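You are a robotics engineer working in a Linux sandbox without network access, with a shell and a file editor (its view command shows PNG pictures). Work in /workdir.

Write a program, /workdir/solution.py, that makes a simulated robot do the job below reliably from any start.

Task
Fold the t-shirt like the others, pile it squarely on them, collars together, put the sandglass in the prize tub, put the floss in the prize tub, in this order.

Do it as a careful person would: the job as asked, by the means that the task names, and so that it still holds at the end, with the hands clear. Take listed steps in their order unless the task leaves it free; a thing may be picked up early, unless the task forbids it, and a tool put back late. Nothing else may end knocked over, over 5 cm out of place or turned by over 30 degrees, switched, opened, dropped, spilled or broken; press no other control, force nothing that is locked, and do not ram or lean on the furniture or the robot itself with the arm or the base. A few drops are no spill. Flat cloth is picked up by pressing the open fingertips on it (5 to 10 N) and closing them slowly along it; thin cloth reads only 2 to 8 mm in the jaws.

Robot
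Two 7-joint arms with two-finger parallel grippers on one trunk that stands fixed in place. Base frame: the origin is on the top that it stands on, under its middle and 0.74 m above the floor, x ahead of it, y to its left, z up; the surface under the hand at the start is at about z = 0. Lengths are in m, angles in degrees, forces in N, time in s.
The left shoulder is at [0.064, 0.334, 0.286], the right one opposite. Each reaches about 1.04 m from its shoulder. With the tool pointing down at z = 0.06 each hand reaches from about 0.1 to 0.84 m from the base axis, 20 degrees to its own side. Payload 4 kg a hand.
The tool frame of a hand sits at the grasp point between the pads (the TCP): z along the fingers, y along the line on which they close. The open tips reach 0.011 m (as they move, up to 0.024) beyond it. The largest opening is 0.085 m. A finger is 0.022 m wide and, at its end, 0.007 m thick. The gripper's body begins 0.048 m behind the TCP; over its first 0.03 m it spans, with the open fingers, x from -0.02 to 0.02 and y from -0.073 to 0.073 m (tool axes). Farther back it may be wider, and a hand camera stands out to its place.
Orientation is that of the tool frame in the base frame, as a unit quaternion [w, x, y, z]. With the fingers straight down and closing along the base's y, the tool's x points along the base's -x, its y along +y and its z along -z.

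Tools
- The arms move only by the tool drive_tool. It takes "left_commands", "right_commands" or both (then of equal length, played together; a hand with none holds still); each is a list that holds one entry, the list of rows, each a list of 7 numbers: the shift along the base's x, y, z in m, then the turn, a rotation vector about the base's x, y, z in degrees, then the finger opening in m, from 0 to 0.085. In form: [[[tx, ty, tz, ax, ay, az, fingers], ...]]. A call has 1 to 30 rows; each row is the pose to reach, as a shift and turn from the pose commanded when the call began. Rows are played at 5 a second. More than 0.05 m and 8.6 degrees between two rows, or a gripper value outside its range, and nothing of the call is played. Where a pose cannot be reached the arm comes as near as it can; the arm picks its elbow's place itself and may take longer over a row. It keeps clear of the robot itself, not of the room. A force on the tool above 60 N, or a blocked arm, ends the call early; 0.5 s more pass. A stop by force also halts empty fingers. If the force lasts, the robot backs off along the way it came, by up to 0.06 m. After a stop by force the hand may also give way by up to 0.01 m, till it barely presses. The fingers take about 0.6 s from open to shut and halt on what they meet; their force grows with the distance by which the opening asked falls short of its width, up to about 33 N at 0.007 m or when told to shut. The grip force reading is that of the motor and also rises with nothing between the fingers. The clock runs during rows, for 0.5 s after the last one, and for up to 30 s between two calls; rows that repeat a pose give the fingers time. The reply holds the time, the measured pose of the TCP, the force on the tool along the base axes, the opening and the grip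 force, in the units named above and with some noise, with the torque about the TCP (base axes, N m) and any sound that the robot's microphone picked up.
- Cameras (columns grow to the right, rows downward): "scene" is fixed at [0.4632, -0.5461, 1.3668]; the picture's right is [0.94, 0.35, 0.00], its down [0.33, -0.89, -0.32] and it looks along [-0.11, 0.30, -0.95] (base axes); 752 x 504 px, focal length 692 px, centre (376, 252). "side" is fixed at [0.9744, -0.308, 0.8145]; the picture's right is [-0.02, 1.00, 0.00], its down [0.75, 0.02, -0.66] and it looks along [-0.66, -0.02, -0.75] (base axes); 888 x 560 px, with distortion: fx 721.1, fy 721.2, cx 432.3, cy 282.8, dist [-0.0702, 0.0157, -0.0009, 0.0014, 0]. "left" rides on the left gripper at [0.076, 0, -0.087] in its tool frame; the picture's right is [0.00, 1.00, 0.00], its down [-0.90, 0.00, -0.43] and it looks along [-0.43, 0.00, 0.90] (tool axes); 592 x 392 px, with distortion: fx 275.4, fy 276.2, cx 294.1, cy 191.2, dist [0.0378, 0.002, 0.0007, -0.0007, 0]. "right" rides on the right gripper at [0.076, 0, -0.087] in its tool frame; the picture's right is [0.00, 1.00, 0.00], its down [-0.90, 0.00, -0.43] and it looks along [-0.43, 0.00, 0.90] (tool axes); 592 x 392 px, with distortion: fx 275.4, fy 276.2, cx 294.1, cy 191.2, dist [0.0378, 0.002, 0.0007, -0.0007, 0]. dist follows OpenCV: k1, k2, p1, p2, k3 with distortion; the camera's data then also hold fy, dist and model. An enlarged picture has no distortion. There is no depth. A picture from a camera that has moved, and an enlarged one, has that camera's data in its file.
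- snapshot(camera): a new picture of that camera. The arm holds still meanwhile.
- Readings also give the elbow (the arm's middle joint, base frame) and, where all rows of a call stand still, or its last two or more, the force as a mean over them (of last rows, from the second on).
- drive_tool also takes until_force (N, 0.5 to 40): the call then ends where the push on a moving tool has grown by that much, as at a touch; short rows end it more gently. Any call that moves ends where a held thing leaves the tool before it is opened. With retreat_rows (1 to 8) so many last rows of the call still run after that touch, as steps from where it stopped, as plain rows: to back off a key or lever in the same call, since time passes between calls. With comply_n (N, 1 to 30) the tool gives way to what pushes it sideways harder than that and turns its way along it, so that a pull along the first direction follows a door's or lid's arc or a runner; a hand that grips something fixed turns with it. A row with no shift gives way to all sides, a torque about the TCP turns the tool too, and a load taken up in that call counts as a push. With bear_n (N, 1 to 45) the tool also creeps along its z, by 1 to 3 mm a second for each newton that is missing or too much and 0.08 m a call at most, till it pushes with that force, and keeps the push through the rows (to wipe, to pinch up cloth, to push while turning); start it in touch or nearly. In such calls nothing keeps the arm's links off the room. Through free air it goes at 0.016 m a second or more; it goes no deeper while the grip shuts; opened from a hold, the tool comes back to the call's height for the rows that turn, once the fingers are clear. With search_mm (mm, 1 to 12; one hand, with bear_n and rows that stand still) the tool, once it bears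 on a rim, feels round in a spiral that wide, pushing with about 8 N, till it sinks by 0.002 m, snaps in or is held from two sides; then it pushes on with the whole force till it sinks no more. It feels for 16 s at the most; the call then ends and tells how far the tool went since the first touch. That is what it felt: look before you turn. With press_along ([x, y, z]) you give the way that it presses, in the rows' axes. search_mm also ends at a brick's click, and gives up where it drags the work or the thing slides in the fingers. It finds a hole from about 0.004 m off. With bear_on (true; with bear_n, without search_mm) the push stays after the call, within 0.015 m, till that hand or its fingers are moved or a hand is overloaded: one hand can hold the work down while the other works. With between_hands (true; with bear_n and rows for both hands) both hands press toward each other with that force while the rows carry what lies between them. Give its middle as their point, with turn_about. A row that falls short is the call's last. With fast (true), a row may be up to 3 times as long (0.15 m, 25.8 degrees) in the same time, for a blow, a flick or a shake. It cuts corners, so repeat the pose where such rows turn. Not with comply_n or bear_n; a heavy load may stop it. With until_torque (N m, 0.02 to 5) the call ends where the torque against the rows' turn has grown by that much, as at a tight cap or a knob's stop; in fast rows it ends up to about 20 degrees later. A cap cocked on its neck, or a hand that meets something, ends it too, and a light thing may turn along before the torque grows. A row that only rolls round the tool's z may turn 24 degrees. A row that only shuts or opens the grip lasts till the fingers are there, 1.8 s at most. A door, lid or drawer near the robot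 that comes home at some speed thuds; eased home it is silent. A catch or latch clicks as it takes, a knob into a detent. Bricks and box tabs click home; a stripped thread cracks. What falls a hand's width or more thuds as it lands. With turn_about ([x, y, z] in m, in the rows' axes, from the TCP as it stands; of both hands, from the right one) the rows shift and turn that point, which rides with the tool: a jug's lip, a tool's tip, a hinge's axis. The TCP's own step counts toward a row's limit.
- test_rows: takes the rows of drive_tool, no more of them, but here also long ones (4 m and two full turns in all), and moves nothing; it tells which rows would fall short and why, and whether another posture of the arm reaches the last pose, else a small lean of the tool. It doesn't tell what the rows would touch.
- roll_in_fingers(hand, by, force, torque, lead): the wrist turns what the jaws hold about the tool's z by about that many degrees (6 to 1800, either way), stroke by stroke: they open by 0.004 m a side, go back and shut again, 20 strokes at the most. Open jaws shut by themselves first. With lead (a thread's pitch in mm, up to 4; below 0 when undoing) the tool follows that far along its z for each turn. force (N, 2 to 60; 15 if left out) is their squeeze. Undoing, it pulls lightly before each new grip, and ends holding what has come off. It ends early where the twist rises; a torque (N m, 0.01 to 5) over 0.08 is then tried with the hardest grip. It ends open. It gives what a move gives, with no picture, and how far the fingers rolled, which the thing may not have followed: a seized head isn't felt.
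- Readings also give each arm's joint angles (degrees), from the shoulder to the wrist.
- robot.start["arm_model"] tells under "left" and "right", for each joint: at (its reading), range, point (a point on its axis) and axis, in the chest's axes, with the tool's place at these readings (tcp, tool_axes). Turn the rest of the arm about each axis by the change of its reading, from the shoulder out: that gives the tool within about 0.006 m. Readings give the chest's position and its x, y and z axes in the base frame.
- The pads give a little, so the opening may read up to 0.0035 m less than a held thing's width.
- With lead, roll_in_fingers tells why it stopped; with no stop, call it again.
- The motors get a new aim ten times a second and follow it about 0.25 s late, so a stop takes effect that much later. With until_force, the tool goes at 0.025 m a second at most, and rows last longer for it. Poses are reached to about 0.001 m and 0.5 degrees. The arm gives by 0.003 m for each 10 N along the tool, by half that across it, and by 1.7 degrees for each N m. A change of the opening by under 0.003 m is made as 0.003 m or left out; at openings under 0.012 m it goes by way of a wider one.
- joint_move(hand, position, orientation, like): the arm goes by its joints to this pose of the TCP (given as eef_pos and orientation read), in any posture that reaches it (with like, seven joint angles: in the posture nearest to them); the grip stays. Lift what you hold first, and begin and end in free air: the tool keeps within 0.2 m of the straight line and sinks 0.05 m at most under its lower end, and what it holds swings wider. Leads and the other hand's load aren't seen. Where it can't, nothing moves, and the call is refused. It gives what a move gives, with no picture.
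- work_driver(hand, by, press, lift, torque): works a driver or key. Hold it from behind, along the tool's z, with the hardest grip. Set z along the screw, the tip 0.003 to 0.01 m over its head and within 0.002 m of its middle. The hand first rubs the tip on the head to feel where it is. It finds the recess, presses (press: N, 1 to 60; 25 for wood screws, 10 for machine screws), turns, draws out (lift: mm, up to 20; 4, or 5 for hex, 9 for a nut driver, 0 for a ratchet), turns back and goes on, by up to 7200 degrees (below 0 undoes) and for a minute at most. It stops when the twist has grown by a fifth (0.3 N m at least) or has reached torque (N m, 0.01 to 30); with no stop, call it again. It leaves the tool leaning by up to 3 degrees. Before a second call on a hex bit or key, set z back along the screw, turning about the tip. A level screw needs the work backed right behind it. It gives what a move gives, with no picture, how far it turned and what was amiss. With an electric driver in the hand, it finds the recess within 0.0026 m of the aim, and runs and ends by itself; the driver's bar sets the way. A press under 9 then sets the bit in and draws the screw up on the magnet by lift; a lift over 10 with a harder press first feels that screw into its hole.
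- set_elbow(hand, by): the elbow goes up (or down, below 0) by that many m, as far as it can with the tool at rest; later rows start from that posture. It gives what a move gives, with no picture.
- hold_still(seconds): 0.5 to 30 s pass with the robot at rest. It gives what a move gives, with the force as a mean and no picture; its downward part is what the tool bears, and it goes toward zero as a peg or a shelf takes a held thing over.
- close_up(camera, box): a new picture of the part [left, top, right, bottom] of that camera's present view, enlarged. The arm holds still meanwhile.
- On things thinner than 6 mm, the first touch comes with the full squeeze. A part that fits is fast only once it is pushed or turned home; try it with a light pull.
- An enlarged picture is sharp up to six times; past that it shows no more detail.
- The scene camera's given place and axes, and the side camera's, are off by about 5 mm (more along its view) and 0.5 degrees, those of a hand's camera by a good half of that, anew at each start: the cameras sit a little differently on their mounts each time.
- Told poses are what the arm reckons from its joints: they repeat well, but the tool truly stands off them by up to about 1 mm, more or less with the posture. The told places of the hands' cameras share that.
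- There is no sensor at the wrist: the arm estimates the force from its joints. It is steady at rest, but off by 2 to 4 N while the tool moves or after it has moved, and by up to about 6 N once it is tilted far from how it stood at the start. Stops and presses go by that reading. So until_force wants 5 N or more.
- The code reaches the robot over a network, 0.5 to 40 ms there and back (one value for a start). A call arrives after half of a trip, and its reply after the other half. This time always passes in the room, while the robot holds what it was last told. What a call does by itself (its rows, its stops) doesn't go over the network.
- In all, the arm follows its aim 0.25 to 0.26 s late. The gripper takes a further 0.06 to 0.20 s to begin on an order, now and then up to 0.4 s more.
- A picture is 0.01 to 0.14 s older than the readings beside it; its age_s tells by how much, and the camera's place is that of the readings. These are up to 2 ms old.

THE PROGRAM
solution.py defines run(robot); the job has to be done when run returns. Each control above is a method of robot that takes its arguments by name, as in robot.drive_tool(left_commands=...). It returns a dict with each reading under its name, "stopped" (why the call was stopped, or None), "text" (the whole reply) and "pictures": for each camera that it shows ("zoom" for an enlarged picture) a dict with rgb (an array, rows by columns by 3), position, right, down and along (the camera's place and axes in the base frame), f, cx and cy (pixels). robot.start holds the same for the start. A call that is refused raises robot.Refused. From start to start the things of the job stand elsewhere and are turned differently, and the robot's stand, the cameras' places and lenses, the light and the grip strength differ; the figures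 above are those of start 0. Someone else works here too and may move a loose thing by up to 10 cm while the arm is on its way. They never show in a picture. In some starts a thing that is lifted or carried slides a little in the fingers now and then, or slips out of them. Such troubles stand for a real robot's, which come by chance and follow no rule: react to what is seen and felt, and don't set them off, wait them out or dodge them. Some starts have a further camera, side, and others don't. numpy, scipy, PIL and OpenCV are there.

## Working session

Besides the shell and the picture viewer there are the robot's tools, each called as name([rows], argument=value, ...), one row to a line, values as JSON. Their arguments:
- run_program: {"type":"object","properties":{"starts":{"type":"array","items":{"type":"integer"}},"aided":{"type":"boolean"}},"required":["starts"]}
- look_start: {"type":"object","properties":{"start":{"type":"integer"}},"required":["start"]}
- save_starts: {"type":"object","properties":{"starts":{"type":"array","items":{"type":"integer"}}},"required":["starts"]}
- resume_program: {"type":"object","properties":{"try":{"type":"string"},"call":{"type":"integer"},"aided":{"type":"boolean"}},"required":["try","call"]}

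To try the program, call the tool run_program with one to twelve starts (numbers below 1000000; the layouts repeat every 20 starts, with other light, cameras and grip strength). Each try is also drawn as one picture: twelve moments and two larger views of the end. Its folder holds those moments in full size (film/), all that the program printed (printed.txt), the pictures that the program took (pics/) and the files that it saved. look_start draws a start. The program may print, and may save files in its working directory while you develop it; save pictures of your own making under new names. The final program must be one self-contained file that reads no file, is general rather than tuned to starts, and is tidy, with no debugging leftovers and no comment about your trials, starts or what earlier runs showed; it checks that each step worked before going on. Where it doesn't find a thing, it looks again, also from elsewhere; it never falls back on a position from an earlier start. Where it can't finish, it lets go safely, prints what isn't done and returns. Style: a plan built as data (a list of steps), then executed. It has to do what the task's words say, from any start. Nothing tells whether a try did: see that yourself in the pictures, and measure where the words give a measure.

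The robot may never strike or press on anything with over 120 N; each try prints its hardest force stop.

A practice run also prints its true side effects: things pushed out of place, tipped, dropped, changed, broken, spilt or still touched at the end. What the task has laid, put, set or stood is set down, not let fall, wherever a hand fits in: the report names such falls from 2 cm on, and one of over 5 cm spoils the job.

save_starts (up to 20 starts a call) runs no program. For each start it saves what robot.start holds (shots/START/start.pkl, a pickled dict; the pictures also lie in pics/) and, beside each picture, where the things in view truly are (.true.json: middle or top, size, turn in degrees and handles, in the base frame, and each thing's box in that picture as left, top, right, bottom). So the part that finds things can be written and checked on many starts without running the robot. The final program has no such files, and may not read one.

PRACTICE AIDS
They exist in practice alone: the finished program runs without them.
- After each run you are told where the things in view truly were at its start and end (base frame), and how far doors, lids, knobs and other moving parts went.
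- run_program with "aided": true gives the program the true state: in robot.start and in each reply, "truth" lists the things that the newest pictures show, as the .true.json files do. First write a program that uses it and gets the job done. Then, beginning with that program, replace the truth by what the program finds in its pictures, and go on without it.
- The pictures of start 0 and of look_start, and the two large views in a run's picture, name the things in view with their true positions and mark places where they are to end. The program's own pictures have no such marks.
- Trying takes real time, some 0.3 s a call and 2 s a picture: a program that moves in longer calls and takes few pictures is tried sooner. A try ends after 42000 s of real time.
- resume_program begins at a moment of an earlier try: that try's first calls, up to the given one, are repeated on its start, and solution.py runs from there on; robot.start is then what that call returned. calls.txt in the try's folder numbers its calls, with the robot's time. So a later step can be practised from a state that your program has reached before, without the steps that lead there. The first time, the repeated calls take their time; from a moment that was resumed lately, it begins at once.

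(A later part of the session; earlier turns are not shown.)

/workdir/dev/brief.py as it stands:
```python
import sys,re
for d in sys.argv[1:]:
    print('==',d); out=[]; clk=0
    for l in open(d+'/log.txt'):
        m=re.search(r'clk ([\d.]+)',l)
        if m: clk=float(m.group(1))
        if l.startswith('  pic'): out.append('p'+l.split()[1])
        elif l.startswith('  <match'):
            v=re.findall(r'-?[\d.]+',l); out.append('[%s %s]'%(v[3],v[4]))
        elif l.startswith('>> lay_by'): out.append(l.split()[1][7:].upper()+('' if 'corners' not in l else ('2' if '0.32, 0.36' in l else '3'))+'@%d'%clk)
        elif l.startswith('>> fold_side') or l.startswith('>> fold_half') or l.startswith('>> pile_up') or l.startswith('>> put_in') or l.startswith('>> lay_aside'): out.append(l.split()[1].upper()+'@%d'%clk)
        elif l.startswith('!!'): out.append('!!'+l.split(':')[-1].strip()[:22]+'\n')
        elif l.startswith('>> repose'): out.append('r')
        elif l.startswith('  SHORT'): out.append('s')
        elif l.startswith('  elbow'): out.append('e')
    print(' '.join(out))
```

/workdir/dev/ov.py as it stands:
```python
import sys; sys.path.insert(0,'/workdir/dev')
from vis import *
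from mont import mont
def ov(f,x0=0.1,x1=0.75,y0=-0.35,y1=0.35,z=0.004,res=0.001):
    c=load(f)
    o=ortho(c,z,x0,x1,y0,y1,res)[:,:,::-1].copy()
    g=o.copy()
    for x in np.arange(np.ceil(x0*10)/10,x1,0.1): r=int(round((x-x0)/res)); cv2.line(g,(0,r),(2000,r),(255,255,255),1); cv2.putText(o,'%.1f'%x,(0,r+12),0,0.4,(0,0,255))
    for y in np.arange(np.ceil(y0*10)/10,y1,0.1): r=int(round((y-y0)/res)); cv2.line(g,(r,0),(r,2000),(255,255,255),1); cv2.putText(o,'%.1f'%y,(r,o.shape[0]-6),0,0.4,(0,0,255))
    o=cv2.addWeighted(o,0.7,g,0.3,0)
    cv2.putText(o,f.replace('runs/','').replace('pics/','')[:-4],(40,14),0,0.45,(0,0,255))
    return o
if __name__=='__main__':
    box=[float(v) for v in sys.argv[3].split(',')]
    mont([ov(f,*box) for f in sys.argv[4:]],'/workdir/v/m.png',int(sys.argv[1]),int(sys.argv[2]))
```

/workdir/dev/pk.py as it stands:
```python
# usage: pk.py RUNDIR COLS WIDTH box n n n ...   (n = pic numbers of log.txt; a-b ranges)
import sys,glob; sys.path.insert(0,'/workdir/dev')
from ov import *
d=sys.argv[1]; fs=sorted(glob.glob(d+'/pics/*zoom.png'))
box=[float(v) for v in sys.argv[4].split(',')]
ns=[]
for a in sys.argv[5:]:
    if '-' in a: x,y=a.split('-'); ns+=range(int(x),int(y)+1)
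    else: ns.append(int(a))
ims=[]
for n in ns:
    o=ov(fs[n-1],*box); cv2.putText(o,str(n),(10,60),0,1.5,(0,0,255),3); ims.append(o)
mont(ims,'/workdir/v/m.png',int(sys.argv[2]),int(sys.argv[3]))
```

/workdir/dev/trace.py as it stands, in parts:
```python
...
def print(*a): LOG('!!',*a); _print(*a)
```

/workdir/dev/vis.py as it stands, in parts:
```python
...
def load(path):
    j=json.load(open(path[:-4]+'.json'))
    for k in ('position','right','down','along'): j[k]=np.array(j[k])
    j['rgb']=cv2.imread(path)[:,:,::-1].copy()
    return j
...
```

View /workdir/v/m.png

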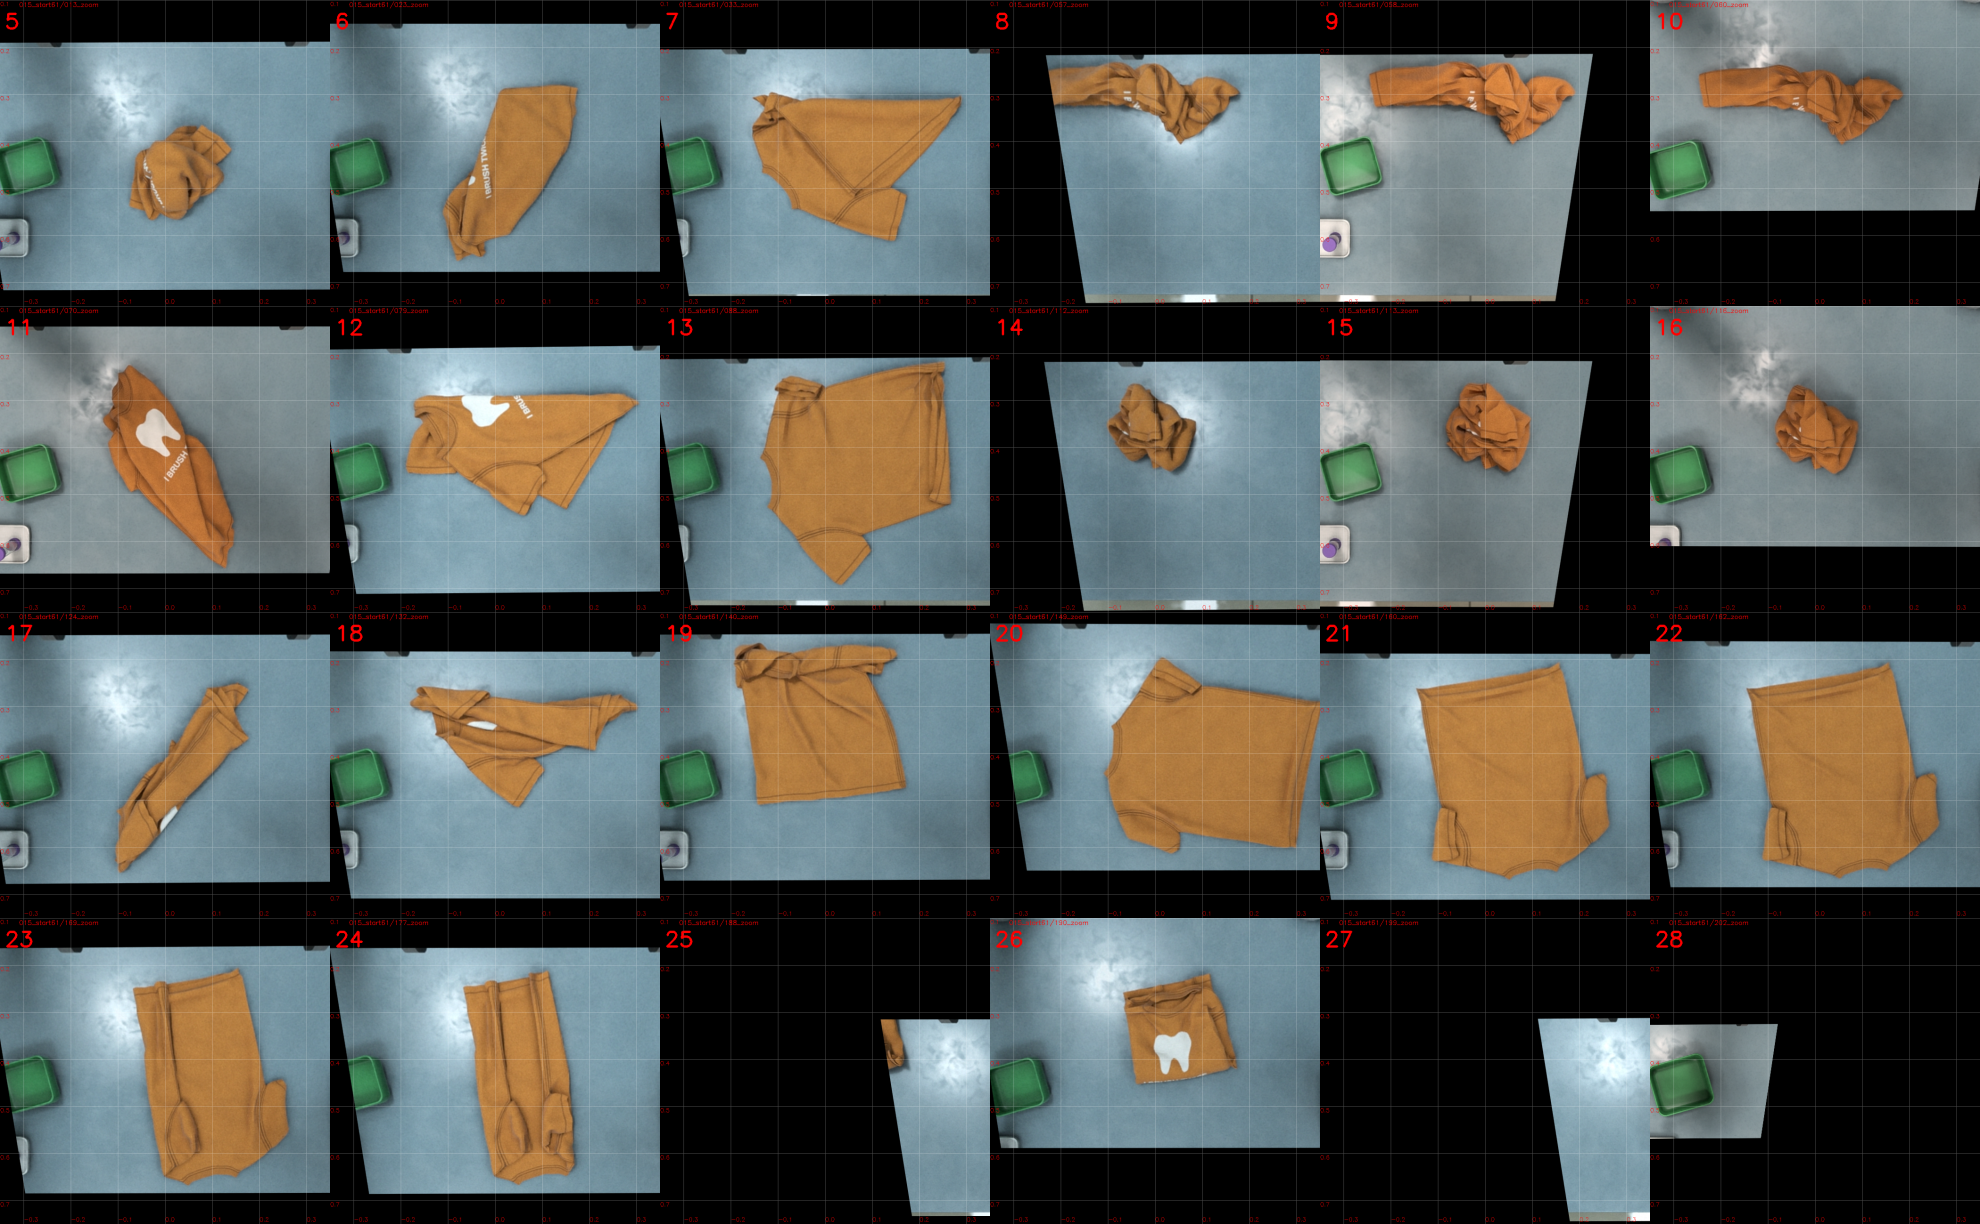

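```bash
cd /workdir; python3 dev/pk.py runs/015_start62 7 285 0.1,0.75,-0.35,0.35 6-11 13-15 18 19 21 23-26 28-31 33 34 38 42 46 50 51 53 55-57 59 60 63 64
```

```text
(no output)
```

View /workdir/v/m.png

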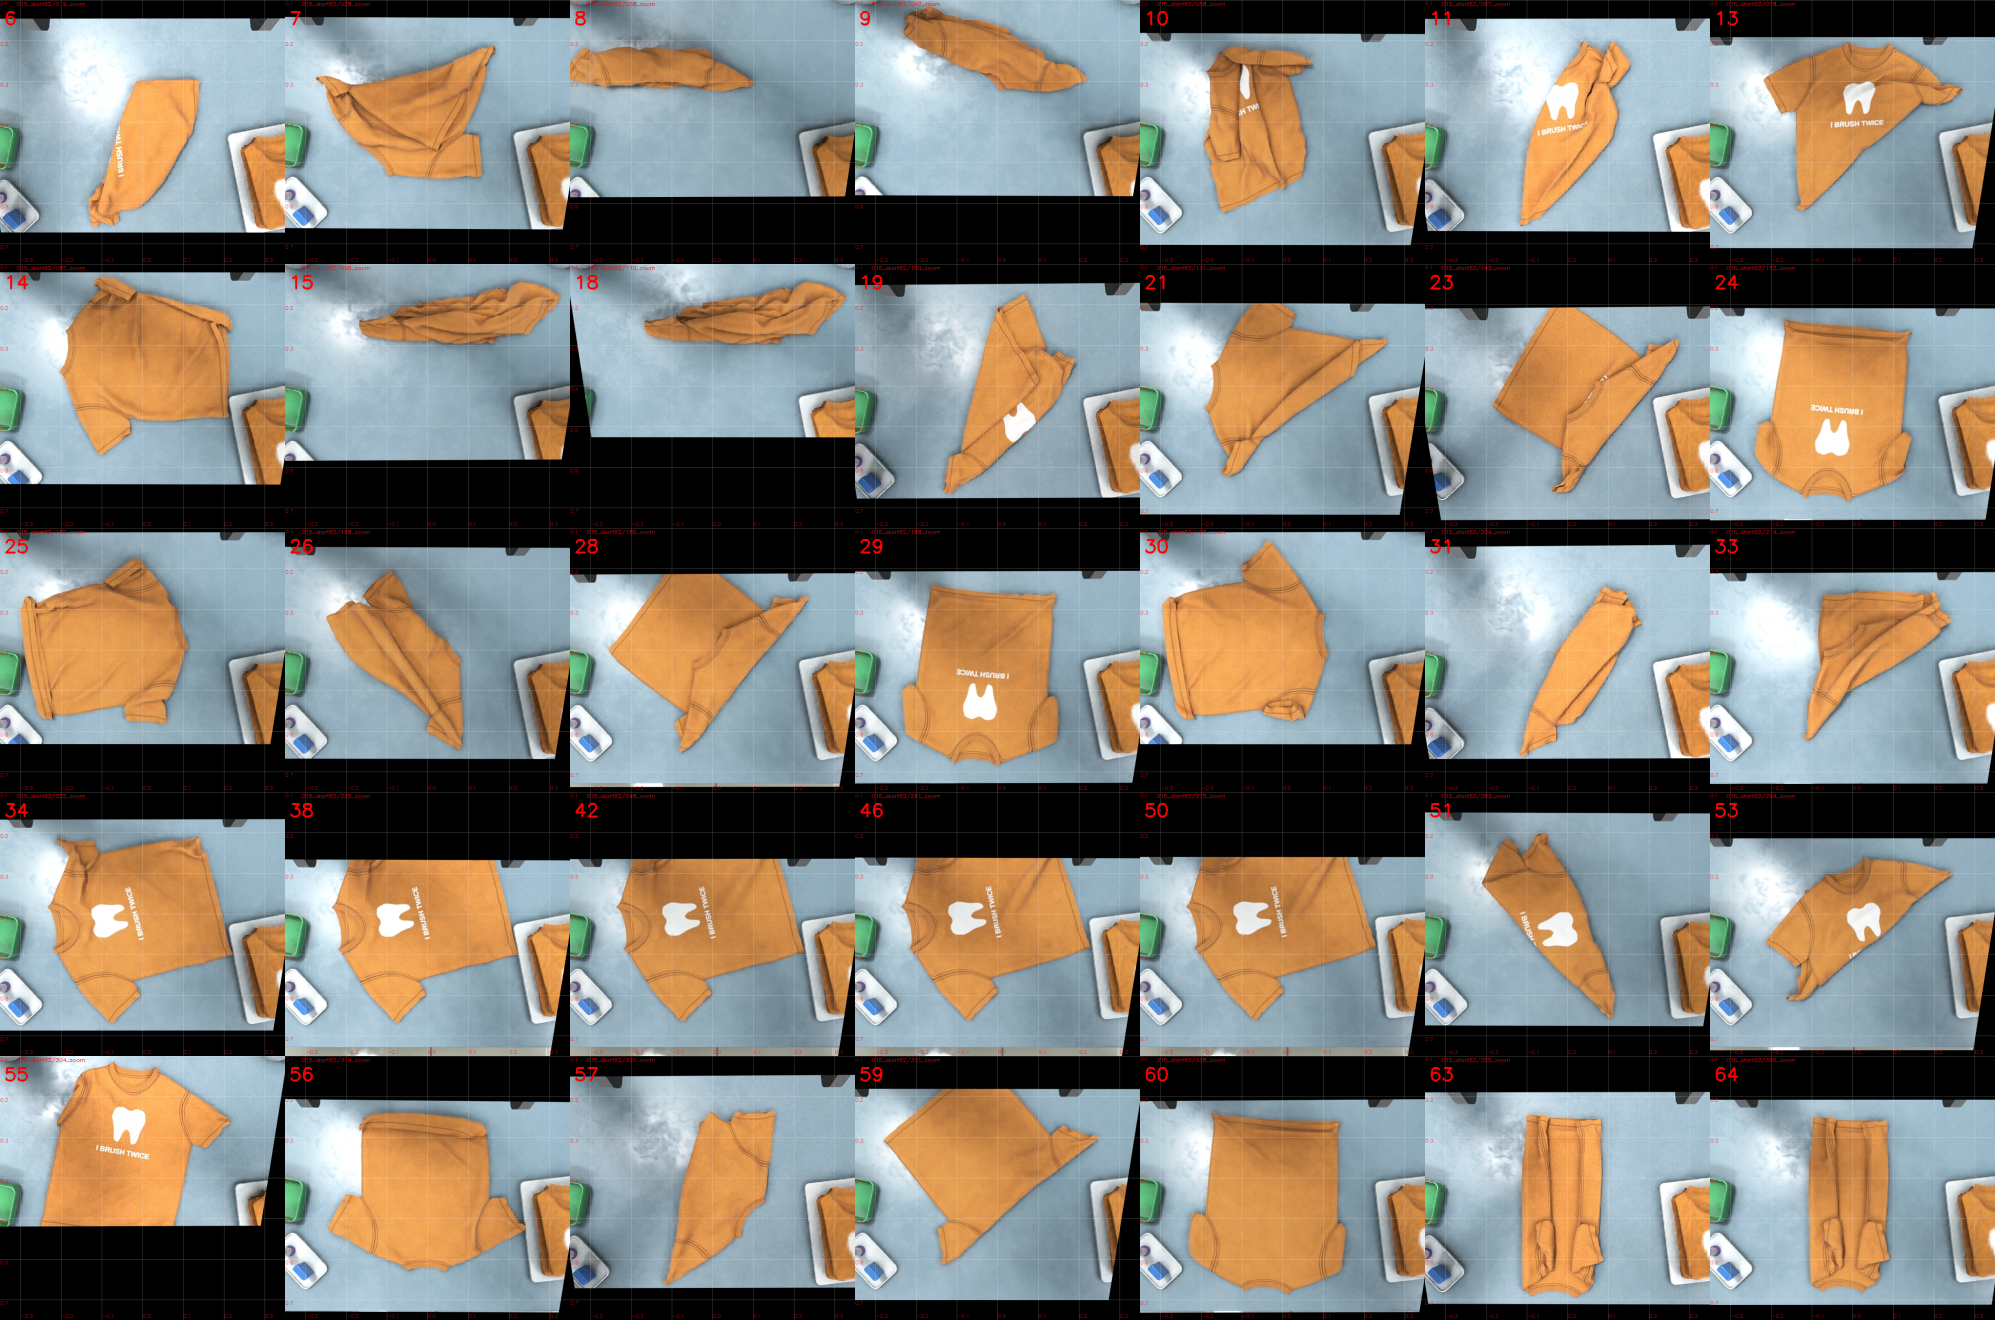

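```bash
cd /workdir; python3 dev/brief.py runs/015_start{64,65,66}; python3 dev/pk.py runs/015_start60 7 285 0.1,0.75,-0.35,0.35 6 8-12 14 15 18 41-48 53-55; cp v/m.png v/a.png;  python3 dev/pk.py runs/015_start63 7 285 0.1,0.75,-0.35,0.35 14 16 18 20 22 23 25-30 31 33; python3 -c "
import cv2,numpy as np
cv2.imwrite('v/m.png',np.vstack([cv2.imread('v/a.png'),cv2.imread('v/m.png')]))"
```

```text
== runs/015_start64
p1 p2 p3 p4 p5 [0.265 0.0] TIP@10 e p6 [0.427 0.0] CORNERS2@30 p7 [0.615 0.003] CORNERS3@47 r p8 [0.956 0.003] CORNERS3@75 !!row 1 steps farther th
 s s e r p9 p10 p11 [0.22 0.0] TIP@147 p12 [0.437 0.0] TIP@164 p13 p14 [0.48 0.004] CORNERS2@180 e p15 [0.644 0.003] CORNERS3@202 p16 p17 [0.754 0.001] CORNERS3@222 e !!row 1 steps farther th
 s e r p18 p19 p20 [0.269 0.0] TIP@296 p21 [0.519 0.01] CORNERS2@313 e p22 [0.507 0.0] CORNERS3@335 !!row 1 steps farther th
 s s p23 p24 p25 [0.239 0.0] TIP@391 e p26 p27 [0.407 0.0] TIP@411 e p28 p29 [0.513 0.017] CORNERS2@432 e p30 [0.78 0.001] HEM@455 e p31 [1.0 0.002] HEM@478 e p32 [0.97 0.002] HEM@506 e p33 [0.98 0.0] FOLD_SIDE@530 p34 [0.979 0.001] e FOLD_SIDE@547 p35 [0.98 0.002] FOLD_HALF@559 p36 [0.974 0.0] e PILE_UP@573 p37 p38 [0.895 0.001] !!the shirt has not the 
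 p39 p40 p41 [0.321 0.0] TIP@586 p42 [0.316 0.0] TIP@605 p43 p44 [0.484 0.001] CORNERS2@623 e p45 [0.599 0.001] CORNERS3@645 s s p46 [0.362 0.0] CORNERS3@663 p47 [0.534 0.0] CORNERS3@684 e p48 p49 [0.489 0.0] TIP@708 e p50 [0.56 0.0] CORNERS2@733 e p51 [0.657 0.0] CORNERS3@753 p52 p53 [0.531 0.0] CORNERS3@772 s s p54 [0.486 0.0] CORNERS3@792 r p55 p56 [0.473 0.0] TIP@813 s p57 p58 [0.211 0.0] TIP@830 e !!row 1 steps farther th
 s p59 p60 p61 [0.213 0.0] TIP@873 p62 p63 [0.43 0.003] TIP@892 p64 [0.557 0.004] CORNERS2@915 p65 [0.669 0.0] CORNERS3@933 r p66 [0.893 0.001] CORNERS3@962 !!row 1 steps farther th
 s s e r p67 p68 p69 [0.268 0.0] TIP@1032 p70 [0.377 0.0] TIP@1047 p71 p72 [0.367 0.0] TIP@1064 p73 p74 [0.423 0.0] TIP@1087 p75 [0.53 0.0] CORNERS2@1109 p76 [0.784 0.001] HEM@1125 e p77 [1.0 0.004] HEM@1147 e p78 [1.0 0.001] FOLD_SIDE@1170 p79 [1.0 0.001] FOLD_SIDE@1185 p80 [1.0 0.002] FOLD_HALF@1197 p81 [0.999 0.0] e PILE_UP@1216 r e p82 p83 [0.997 0.021] e r e p84 PUT_IN_TUB@1262 e p85 p86 p87 p88 p89 s e p90 PUT_IN_TUB@1294 p91 p92 p93 p94 p95 s e p96
== runs/015_start65
p1 p2 p3 p4 p5 [0.231 0.0] TIP@8 e p6 [0.491 0.0] TIP@27 r p7 [0.621 0.0] CORNERS2@54 p8 [0.651 0.003] CORNERS3@73 p9 [0.924 0.0] CORNERS3@94 e p10 p11 [0.606 0.0] CORNERS3@117 LAY_ASIDE@135 !!the shirt slipped or t
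 e e p12 p13 p14 [0.423 0.004] TIP@163 e p15 [0.486 0.0] CORNERS2@180 e p16 [0.617 0.005] CORNERS3@204 s s p17 s r p18 [0.396 0.0] CORNERS3@230 s e e r s LAY_ASIDE@253 !!the shirt slipped or t
 e p19 p20 r p21 [0.391 0.0] TIP@278 r !!row 1 steps farther th
 s r p22 p23 p24 [0.25 0.0] TIP@335 s s s r r p25 r p26 [0.339 0.0] TIP@361 s r r s !!the hands do not get t
 p27 p28 p29 [0.306 0.0] TIP@376 e p30 [0.419 0.015] CORNERS2@394 p31 [0.493 0.001] CORNERS3@416 p32 [0.849 0.002] CORNERS3@436 p33 [0.722 0.0] CORNERS3@456 e p34 [0.577 0.0] TIP@477 s s p35 s r s p36 [0.26 0.0] TIP@498 s r s !!the hands do not get t
 p37 p38 p39 !!the shirt is not where
 p40 p41 p42 !!the shirt is not where
 p43 p44 p45 !!the shirt is not where
 !!spread the t-shirt fac

== runs/015_start66
p1 p2 p3 p4 p5 [0.258 0.0] TIP@8 p6 [0.498 0.0] CORNERS2@25 p7 [0.64 0.004] CORNERS3@43 e r s s p8 [0.366 0.0] CORNERS3@69 s s p9 p10 [0.446 0.0] CORNERS3@91 e p11 p12 [0.579 0.0] TIP@116 p13 [0.519 0.004] CORNERS2@138 e p14 [0.661 0.006] CORNERS3@158 !!row 1 steps farther th
 s p15 p16 s r s p17 [0.236 0.0] TIP@215 p18 [0.548 0.0] TIP@234 p19 [0.406 0.011] CORNERS2@252 e p20 p21 [0.659 0.009] CORNERS3@274 p22 [0.947 0.003] CORNERS3@295 e !!row 1 steps farther th
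 s s p23 p24 p25 [0.188 0.0] TIP@351 s s p26 p27 [0.382 0.0] TIP@365 s r s !!the hands do not get t
 p28 p29 p30 [0.379 0.0] TIP@380 p31 [0.546 0.001] CORNERS2@400 p32 [0.501 0.0] CORNERS3@417 e r p33 p34 [0.975 0.009] CORNERS3@451 e s s p35 [0.376 0.005] CORNERS3@467 s r r s !!the hands do not get t
 p36 p37 p38 [0.339 0.006] TIP@485 p39 [0.442 0.005] CORNERS2@508 e p40 p41 [0.881 0.004] HEM@529 p42 [0.96 0.0] HEM@550 e e p43 [0.925 0.0] HEM@575 p44 [0.958 0.0] TIP@594 p45 [0.423 0.024] CORNERS2@612 p46 [0.688 0.004] CORNERS3@631 p47 [0.917 0.005] CORNERS3@650 !!row 1 steps farther th
 s s p48 p49 e p50 [0.243 0.0] TIP@707 !!row 1 steps farther th
 s p51 p52 p53 [0.249 0.0] TIP@752 e p54 [0.49 0.0] CORNERS2@770 e p55 [0.628 0.002] CORNERS3@790 s s p56 [0.366 0.0] CORNERS3@810 s !!the fingers missed the
 p57 p58 p59 [0.372 0.0] TIP@829 p60 [0.458 0.004] CORNERS2@847 p61 [0.805 0.002] HEM@865 p62 [1.0 0.005] HEM@883 p63 [0.999 0.001] FOLD_SIDE@900 p64 [0.999 0.001] FOLD_SIDE@914 p65 [0.997 0.0] FOLD_HALF@926 p66 [1.0 0.001] e PILE_UP@943 p67 p68 [0.989 0.0] e e p69 PUT_IN_TUB@975 p70 p71 p72 p73 p74 s p75 PUT_IN_TUB@1000 p76 p77 e p78 p79 s r p80
```

View /workdir/v/m.png

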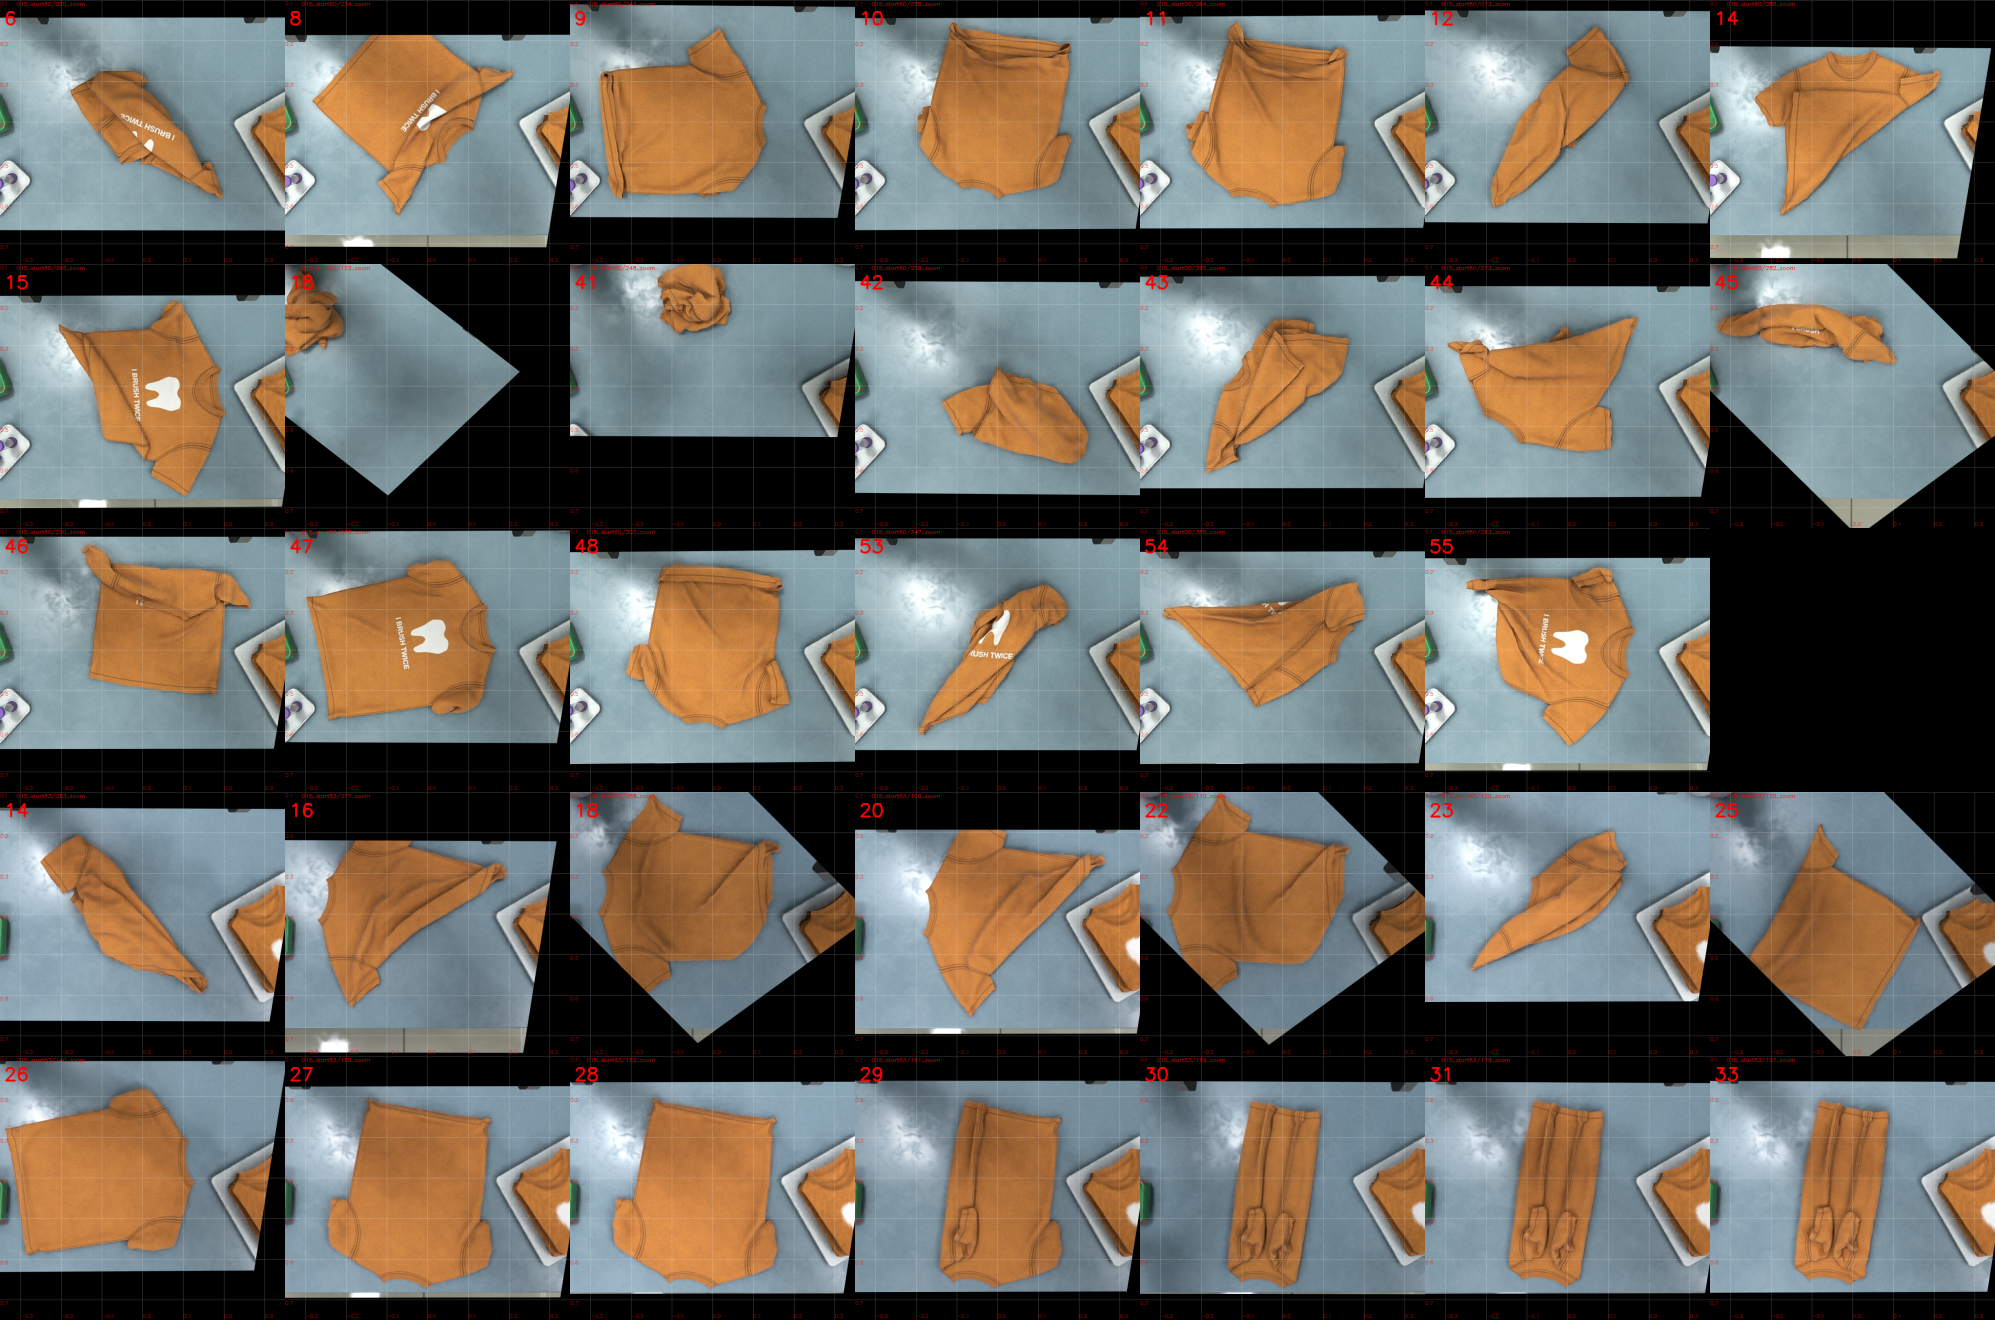

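```bash
cd /workdir; f() { grep -n -A${3:-6} "pic $2 " runs/015_start$1/log.txt | cut -c1-420; echo; }; f 62 7 9; f 61 7 9; f 61 13 10; f 63 5 8; f 63 8 22
```

```text
30:  pic 7 right [ 0.416 -0.033  0.622]
31-  <match (([0.383, 0.136], -92.482), 0.708, 0.001)
32->> lay_by_corners ['Cloth', [[0.293, -0.273], [0.535, 0.123]], 0.42, 0.48, 'function']
33->> lay ['Cloth', {'right': [[0.3, -0.256], 67.993], 'left': [[0.521, 0.112], -142.221]}, ([0.41, -0.072], 149.03), ([0.47, 0.12], 230.0), 0.42]
34->> pinch [{'right': [[0.3, -0.256], 247.993], 'left': [[0.521, 0.112], 37.779]}]
35-  <pinch None real 454 clk 49.4 None ('l', [0.5226, 0.1121, 0.0265], [-2.3, -2.6, 8.0], 0.0035, [22, 47, -5, 93, 7, 40, 112]) ('r', [0.2979, -0.2556, 0.0243], [-1.1, -2.2, 8.6], 0.0043, [13, 31, -6, 143, 28, 7, 23]) 
36-  SHORT clock: 52.9 left_eef_pos: [0.2742, 0.0855, 0.4748] left_orientation: [-0.006, -0.575, 0.818, 0.029] left_ft_force: [0.8, -0.3, -2.3] left_ft_torque: [-0.08, 0.16, -0.23] left_opening: 0.0035 left_finger_force: 30.5 left_joint angles: [37.7, 5.8, -12.4, 69.8, 0.8, 107.9, 60.0] left_elbow: [0.0961, 0.
37-  <carry None real 509 clk 52.9 None ('l', [0.2742, 0.0855, 0.4748], [0.8, -0.3, -2.3], 0.0035, [38, 6, -12, 70, 1, 108, 60]) ('r', [0.2877, -0.3376, 0.4521], [1.0, -2.1, 0.7], 0.0043, [-19, 4, -18, 80, 0, 117, 99]) 
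38-  SHORT clock: 54.5 left_eef_pos: [0.2734, 0.0857, 0.5354] left_orientation: [0.001, -0.575, 0.818, -0.023] left_ft_force: [-2.7, -2.2, -0.1] left_ft_torque: [0.2, -0.4, -0.19] left_opening: 0.0406 left_finger_force: 0.0 left_joint angles: [37.5, 4.4, -12.6, 59.5, 0.9, 113.7, 60.1] left_elbow: [0.0881, 0.31
39-  <release None real 528 clk 54.5 None ('l', [0.2734, 0.0857, 0.5354], [-2.7, -2.2, -0.1], 0.0406, [38, 4, -13, 60, 1, 114, 60]) ('r', [0.2878, -0.3376, 0.453], [0.3, -1.7, 0.3], 0.0406, [-19, 4, -18, 79, 0, 118, 99]) 

33:  pic 7 left [0.481 0.075 0.627]
34-  <match (([0.216, 0.206], -46.713), 0.655, 0.003)
35->> lay_by_corners ['Cloth', [[0.308, -0.15], [0.61, 0.137]], 0.42, 0.48, 'function']
36->> lay ['Cloth', {'right': [[0.316, -0.134], 61.966], 'left': [[0.593, 0.131], -159.161]}, ([0.455, -0.002], 133.729), ([0.47, 0.18], 230.0), 0.42]
37->> pinch [{'right': [[0.316, -0.134], 241.966], 'left': [[0.593, 0.131], 200.839]}]
38-  <pinch None real 502 clk 60.8 None ('l', [0.5939, 0.131, 0.0264], [-3.2, 1.9, 7.5], 0.0035, [35, 54, 27, 80, -28, 52, -21]) ('r', [0.3169, -0.1346, 0.0253], [1.1, -2.4, 7.9], 0.0035, [20, 36, -23, 130, 42, 21, -17]) 
39-!! spread the t-shirt face down: row 1 steps farther than a row can; nothing moved
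40->> stand_clear []
41-  SHORT clock: 80.7 left_eef_pos: [0.324, 0.1266, 0.088] left_orientation: [-0.017, 0.87, 0.493, -0.01] left_ft_force: [-2.3, 1.1, -1.7] left_ft_torque: [-0.28, -0.46, 0.03] left_opening: 0.0035 left_finger_force: 28.3 left_joint angles: [60.6, 27.6, 31.4, 123.8, -23.7, 36.9, -71.4] left_elbow: [0.1629, 0.1
42-  <touch_down True real 823 clk 80.7 stopped in row 19 (right hand): the held thing left the tool; the commanded pose is now the measured one ('l', [0.324, 0.1266, 0.088], [-2.3, 1.1, -1.7], 0.0035, [61, 28, 31, 124, -24, 37, -71]) ('r', [0.2752, -0.2421, 0.4505], [1.2, -1.5, 0.3], 0.0, [-25, 9, -55, 78, 4, 118, 66]) 

82:  pic 13 left [0.489 0.075 0.629]
83-  <match (([0.361, 0.274], -74.074), 0.953, 0.012)
84->> lay_by_corners ['Cloth', [[0.234, 0.251], [0.691, 0.033]], 0.42, 0.48, 'function']
85->> lay ['Cloth', {'left': [[0.244, 0.236], -56.513], 'right': [[0.673, 0.032], -175.431]}, ([0.458, 0.134], 244.528), ([0.455, -0.06], 120.0), 0.42]
86->> pinch [{'left': [[0.244, 0.236], 303.487], 'right': [[0.673, 0.032], 364.569]}]
87-  elbow left [101.8, 22.6, 91.8, 135.6, -21.6, 53.0, -117.9] 177.2 -> [88.8, 8.8, 65.8, 135.4, -5.5, 47.8, -142.2] 179.0
88-  <pinch None real 1540 clk 182.8 None ('l', [0.2457, 0.2372, 0.0267], [-1.2, 1.6, 5.6], 0.0045, [50, 32, 26, 145, -41, 16, -109]) ('r', [0.6741, 0.0311, 0.026], [-2.2, -1.1, 8.7], 0.0035, [21, 75, -41, 36, 43, 75, 140]) 
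89-!! spread the t-shirt face down: row 1 steps farther than a row can; nothing moved
90->> stand_clear []
91-  SHORT clock: 200.5 left_eef_pos: [0.2628, 0.4176, 0.1631] left_orientation: [-0.039, 0.767, 0.617, -0.172] left_ft_force: [-1.8, -3.6, 3.0] left_ft_torque: [-0.1, -0.55, 0.16] left_opening: 0.0038 left_finger_force: 28.2 left_joint angles: [105.2, -28.9, 115.7, 123.4, 21.9, 65.9, -81.7] left_elbow: [0.126
92-  <touch_down True real 1709 clk 200.5 stopped in row 30 (left hand): the force on the tool changed by as much as was asked; the commanded pose now lies on the row's line, as far along as the tool got ('l', [0.2628, 0.4176, 0.1631], [-1.8, -3.6, 3.0], 0.0038, [105, -29, 116, 123, 22, 66, -82]) ('r', [0.3832, -0.0225, 0.4725], [-0.5, 3.5, -2.6], 0.0035, [20, 24, -44, 52, 18, 108, 79]) 

10:  pic 5 right [ 0.421 -0.122  0.627]
11-  <match (([0.224, -0.053], -38.677), 0.241, 0.0)
12->> lay_by_tip ['Cloth', [0.429, -0.114]]
13->> lay ['Cloth', {'right': [[0.346, -0.061], -45.38]}, ([0.346, -0.061], -45.38), ([0.53, -0.225], 130.0), 0.49]
14->> pinch [{'right': [[0.346, -0.061], 134.62]}]
15-  <pinch None real 90 clk 18.1 None ('l', [0.4595, 0.37, 0.2601], [-0.5, -1.2, -0.1], 0.0851, [33, 20, 53, 99, -17, 70, 24]) ('r', [0.3456, -0.0607, 0.0293], [-1.4, -1.1, 7.7], 0.0084, [33, 38, -14, 116, 20, 28, -108]) 
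16-!! spread the t-shirt face down: row 1 steps farther than a row can; nothing moved
17->> stand_clear []
18-  <touch_down False real 659 clk 44.4 None ('l', [0.4596, 0.37, 0.2601], [-0.5, -1.2, 0.0], 0.0851, [33, 20, 53, 99, -17, 70, 24]) ('r', [0.2384, 0.1208, 0.0362], [-0.4, -0.5, 1.0], 0.0072, [53, 41, -22, 116, 58, 16, -38]) 

25:  pic 8 right [0.28  0.19  0.608]
26-  <match (([0.285, 0.394], -128.215), 0.22, 0.0)
27->> lay_by_tip ['Cloth', [0.221, 0.172]]
28->> lay ['Cloth', {'right': [[0.151, 0.114], 45.517]}, ([0.151, 0.114], 45.517), ([0.53, -0.225], 130.0), 0.49]
29->> pinch [{'right': [[0.151, 0.114], 225.517]}]
30-  <pinch None real 802 clk 61.2 None ('l', [0.46, 0.3703, 0.2603], [0.4, -2.1, 0.5], 0.0851, [25, 18, 41, 98, -12, 69, 19]) ('r', [0.1505, 0.1152, 0.0287], [-0.6, -1.8, 5.9], 0.0068, [60, 45, -27, 104, 32, 37, -61]) 
31-  SHORT clock: 63.6 left_eef_pos: [0.46, 0.3703, 0.2603] left_orientation: [0.001, 1.0, -0.002, -0.001] left_ft_force: [0.4, -2.3, 0.5] left_ft_torque: [0.37, -0.15, -0.03] left_opening: 0.0851 left_finger_force: 0.0 left_joint angles: [24.7, 17.6, 40.7, 98.3, -12.3, 68.8, 19.4] left_elbow: [0.182, 0.2809, 
32-  <carry None real 849 clk 63.6 None ('l', [0.46, 0.3703, 0.2603], [0.4, -2.3, 0.5], 0.0851, [25, 18, 41, 98, -12, 69, 19]) ('r', [0.2004, 0.1717, 0.5026], [-0.8, 0.7, -3.0], 0.0055, [52, 24, -46, 48, 23, 97, -11]) 
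33-  SHORT clock: 64.9 left_eef_pos: [0.46, 0.3703, 0.2603] left_orientation: [0.001, 1.0, -0.002, -0.001] left_ft_force: [0.4, -2.3, 0.5] left_ft_torque: [0.36, -0.14, -0.05] left_opening: 0.0851 left_finger_force: 0.1 left_joint angles: [24.7, 17.6, 40.7, 98.3, -12.3, 68.8, 19.4] left_elbow: [0.182, 0.2809, 
34-  <release None real 868 clk 64.9 None ('l', [0.46, 0.3703, 0.2603], [0.4, -2.3, 0.5], 0.0851, [25, 18, 41, 98, -12, 69, 19]) ('r', [0.2005, 0.1718, 0.5024], [-1.9, 0.9, -1.4], 0.0405, [52, 24, -46, 48, 22, 97, -11]) 
35-  <lay {'right': [0.53, -0.225]} real 868 clk 64.9 None ('l', [0.46, 0.3703, 0.2603], [0.4, -2.3, 0.5], 0.0851, [25, 18, 41, 98, -12, 69, 19]) ('r', [0.2005, 0.1718, 0.5024], [-1.9, 0.9, -1.4], 0.0405, [52, 24, -46, 48, 22, 97, -11]) 
36-  <lay_by_tip [[0.53, -0.225]] real 868 clk 64.9 None ('l', [0.46, 0.3703, 0.2603], [0.4, -2.3, 0.5], 0.0851, [25, 18, 41, 98, -12, 69, 19]) ('r', [0.2005, 0.1718, 0.5024], [-1.9, 0.9, -1.4], 0.0405, [52, 24, -46, 48, 22, 97, -11]) 
37-  pic 9 right [ 0.371 -0.038  0.628]
38-  pic 10 right [0.28  0.196 0.609]
39-  <match (([0.215, 0.448], -103.471), 0.279, 0.0)
40->> lay_by_tip ['Cloth', [0.262, 0.055]]
41->> lay ['Cloth', {'right': [[0.171, 0.249], -71.377]}, ([0.171, 0.249], 288.623), ([0.53, -0.225], 130.0), 0.49]
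42->> pinch [{'right': [[0.171, 0.249], 288.623]}]
43-  SHORT clock: 70.7 left_eef_pos: [0.4601, 0.37, 0.2605] left_orientation: [0.001, 1.0, -0.002, -0.001] left_ft_force: [0.0, -2.0, 0.9] left_ft_torque: [0.32, -0.21, -0.08] left_opening: 0.0851 left_finger_force: 0.1 left_joint angles: [24.7, 17.6, 40.7, 98.2, -12.3, 68.8, 19.3] left_elbow: [0.182, 0.2809, 
44->> repose ['right', [0.171, 0.249, 0.16, 288.623, 0.0, 0.0, 0.04]]
45-  <repose None real 889 clk 70.7 None ('l', [0.4601, 0.37, 0.2605], [0.0, -2.0, 0.9], 0.0851, [25, 18, 41, 98, -12, 69, 19]) ('r', [0.2386, 0.1603, 0.5002], [-0.4, 1.9, -0.1], 0.0401, [59, 29, -36, 37, 27, 108, -34]) 
46-  SHORT clock: 71.5 left_eef_pos: [0.4601, 0.37, 0.2605] left_orientation: [0.001, 1.0, -0.002, -0.001] left_ft_force: [0.1, -1.8, 0.8] left_ft_torque: [0.3, -0.2, -0.08] left_opening: 0.0851 left_finger_force: 0.1 left_joint angles: [24.7, 17.6, 40.7, 98.2, -12.3, 68.8, 19.3] left_elbow: [0.182, 0.2809, 0.
47-!! spread the t-shirt face down: the hands do not get to the cloth
```

```bash
cd /workdir; head -c 1500 runs/015_start63/calls.txt; echo; grep -n -i -E "refus|short|stop|could|cannot|reach" runs/015_start63/calls.txt | cut -c1-400 | head -20; python3 - <<'E'
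import pickle
s=pickle.load(open('/workdir/shots/0/start.pkl','rb'))
print(s.keys()); 
for h in ('left','right'):
    print(h)
    m=s['arm_model'][h]
    print(m if not isinstance(m,dict) else '\n'.join(f'{k}: {v}' for k,v in m.items()))
E
```

```text
1 3.5 s drive_tool
2 3.5 s close_up
3 3.6 s close_up
4 6.7 s drive_tool
5 6.8 s close_up
6 10.1 s drive_tool
7 10.1 s close_up
8 12.1 s drive_tool
9 12.2 s close_up
10 14.7 s drive_tool
11 15.7 s drive_tool
12 18.1 s drive_tool
13 21.5 s drive_tool
14 28.0 s drive_tool
15 34.6 s drive_tool
16 41.2 s drive_tool
17 44.4 s drive_tool
18 46.6 s drive_tool
19 48.5 s drive_tool
20 50.2 s drive_tool
21 50.2 s close_up
22 50.2 s close_up
23 53.7 s drive_tool
24 53.8 s close_up
25 56.6 s drive_tool
26 58.4 s drive_tool
27 61.2 s drive_tool
28 63.6 s drive_tool
29 64.9 s drive_tool
30 66.5 s drive_tool
31 66.6 s close_up
32 68.9 s drive_tool
33 68.9 s close_up
34 70.7 s drive_tool
35 71.5 s drive_tool
36 74.6 s drive_tool
37 76.2 s drive_tool
38 76.3 s close_up
39 76.3 s close_up
40 79.0 s drive_tool
41 79.0 s close_up
42 83.0 s drive_tool
43 84.9 s drive_tool
44 87.2 s drive_tool
45 94.7 s drive_tool
46 96.1 s drive_tool
47 98.8 s drive_tool
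48 98.8 s close_up
49 102.8 s drive_tool
50 105.5 s set_elbow
51 106.7 s drive_tool
52 109.6 s drive_tool
53 116.7 s drive_tool
54 119.1 s drive_tool
55 121.4 s drive_tool
56 121.4 s close_up
57 124.5 s drive_tool
58 124.5 s close_up
59 128.4 s drive_tool
60 130.8 s drive_tool
61 133.6 s drive_tool
62 140.2 s drive_tool
63 142.1 s drive_tool
64 144.2 s drive_tool
65 144.3 s close_up
66 146.6 s drive_tool
67 146.6 s close_up
68 151.2 s drive_tool
69 152.3 s drive_tool
70 155.4 s drive_tool
71 161.5 s drive_tool
72 163.9 s drive_tool
73 167.9 s driv
dict_keys(['stopped', 'text', 'clock', 'left_eef_pos', 'left_orientation', 'left_ft_force', 'left_ft_torque', 'left_opening', 'left_finger_force', 'left_joint angles', 'left_elbow', 'right_eef_pos', 'right_orientation', 'right_ft_force', 'right_ft_torque', 'right_opening', 'right_finger_force', 'right_joint angles', 'right_elbow', 'chest position', 'chest axes', 'pictures', 'arm_model'])
left
at: [45.69, 35.53, 3.49, 44.63, -2.04, 99.89, 136.76]
range: [[-175.0, 175.0], [-126.0, 126.0], [-175.0, 175.0], [2.0, 145.0], [-175.0, 175.0], [-117.0, 117.0], [-175.0, 175.0]]
point: [[0.06, 0.33, -0.1283], [0.0638, 0.3338, 0.0], [0.1538, 0.2507, 0.1713], [0.2349, 0.1586, 0.3422], [0.3802, 0.0134, 0.3778], [0.4562, -0.0582, 0.396], [0.4561, -0.0583, 0.2285]]
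axis: [[0.0, 0.0, -1.0], [0.7155, 0.6986, 0.0], [0.4059, -0.4158, 0.8139], [0.6796, 0.7327, 0.0354], [0.7182, -0.6744, 0.1717], [0.6845, 0.729, 0.0003], [0.0001, 0.0003, -1.0]]
slides: [False, False, False, False, False, False, False]
tcp: [0.4561, -0.0582, 0.0865]
tool_axes: [[-1.0, -0.0008, -0.0001], [-0.0008, 1.0, 0.0003], [0.0001, 0.0003, -1.0]]
right
at: [-28.38, 23.22, 14.7, 82.97, -5.96, 74.62, -136.46]
range: [[-175.0, 175.0], [-126.0, 126.0], [-175.0, 175.0], [2.0, 145.0], [-175.0, 175.0], [-117.0, 117.0], [-175.0, 175.0]]
point: [[0.06, -0.33, -0.1283], [0.0574, -0.3347, 0.0], [0.1274, -0.3798, 0.1934], [0.2046, -0.4145, 0.3861], [0.3545, -0.5481, 0.33], [0.4287, -0.6183, 0.3018], [0.4287, -0.6181, 0.1343]]
axis: [[0.0, 0.0, 1.0], [0.4753, 0.8798, 0.0], [-0.3469, 0.1874, -0.919], [0.6649, 0.7402, -0.1], [-0.699, 0.6638, 0.2661], [0.6886, 0.7251, 0.0001], [0.0006, -0.0007, 1.0]]
slides: [False, False, False, False, False, False, False]
tcp: [0.4286, -0.618, -0.0077]
tool_axes: [[-1.0, -0.0004, 0.0006], [-0.0004, 1.0, 0.0007], [-0.0006, 0.0007, -1.0]]
```

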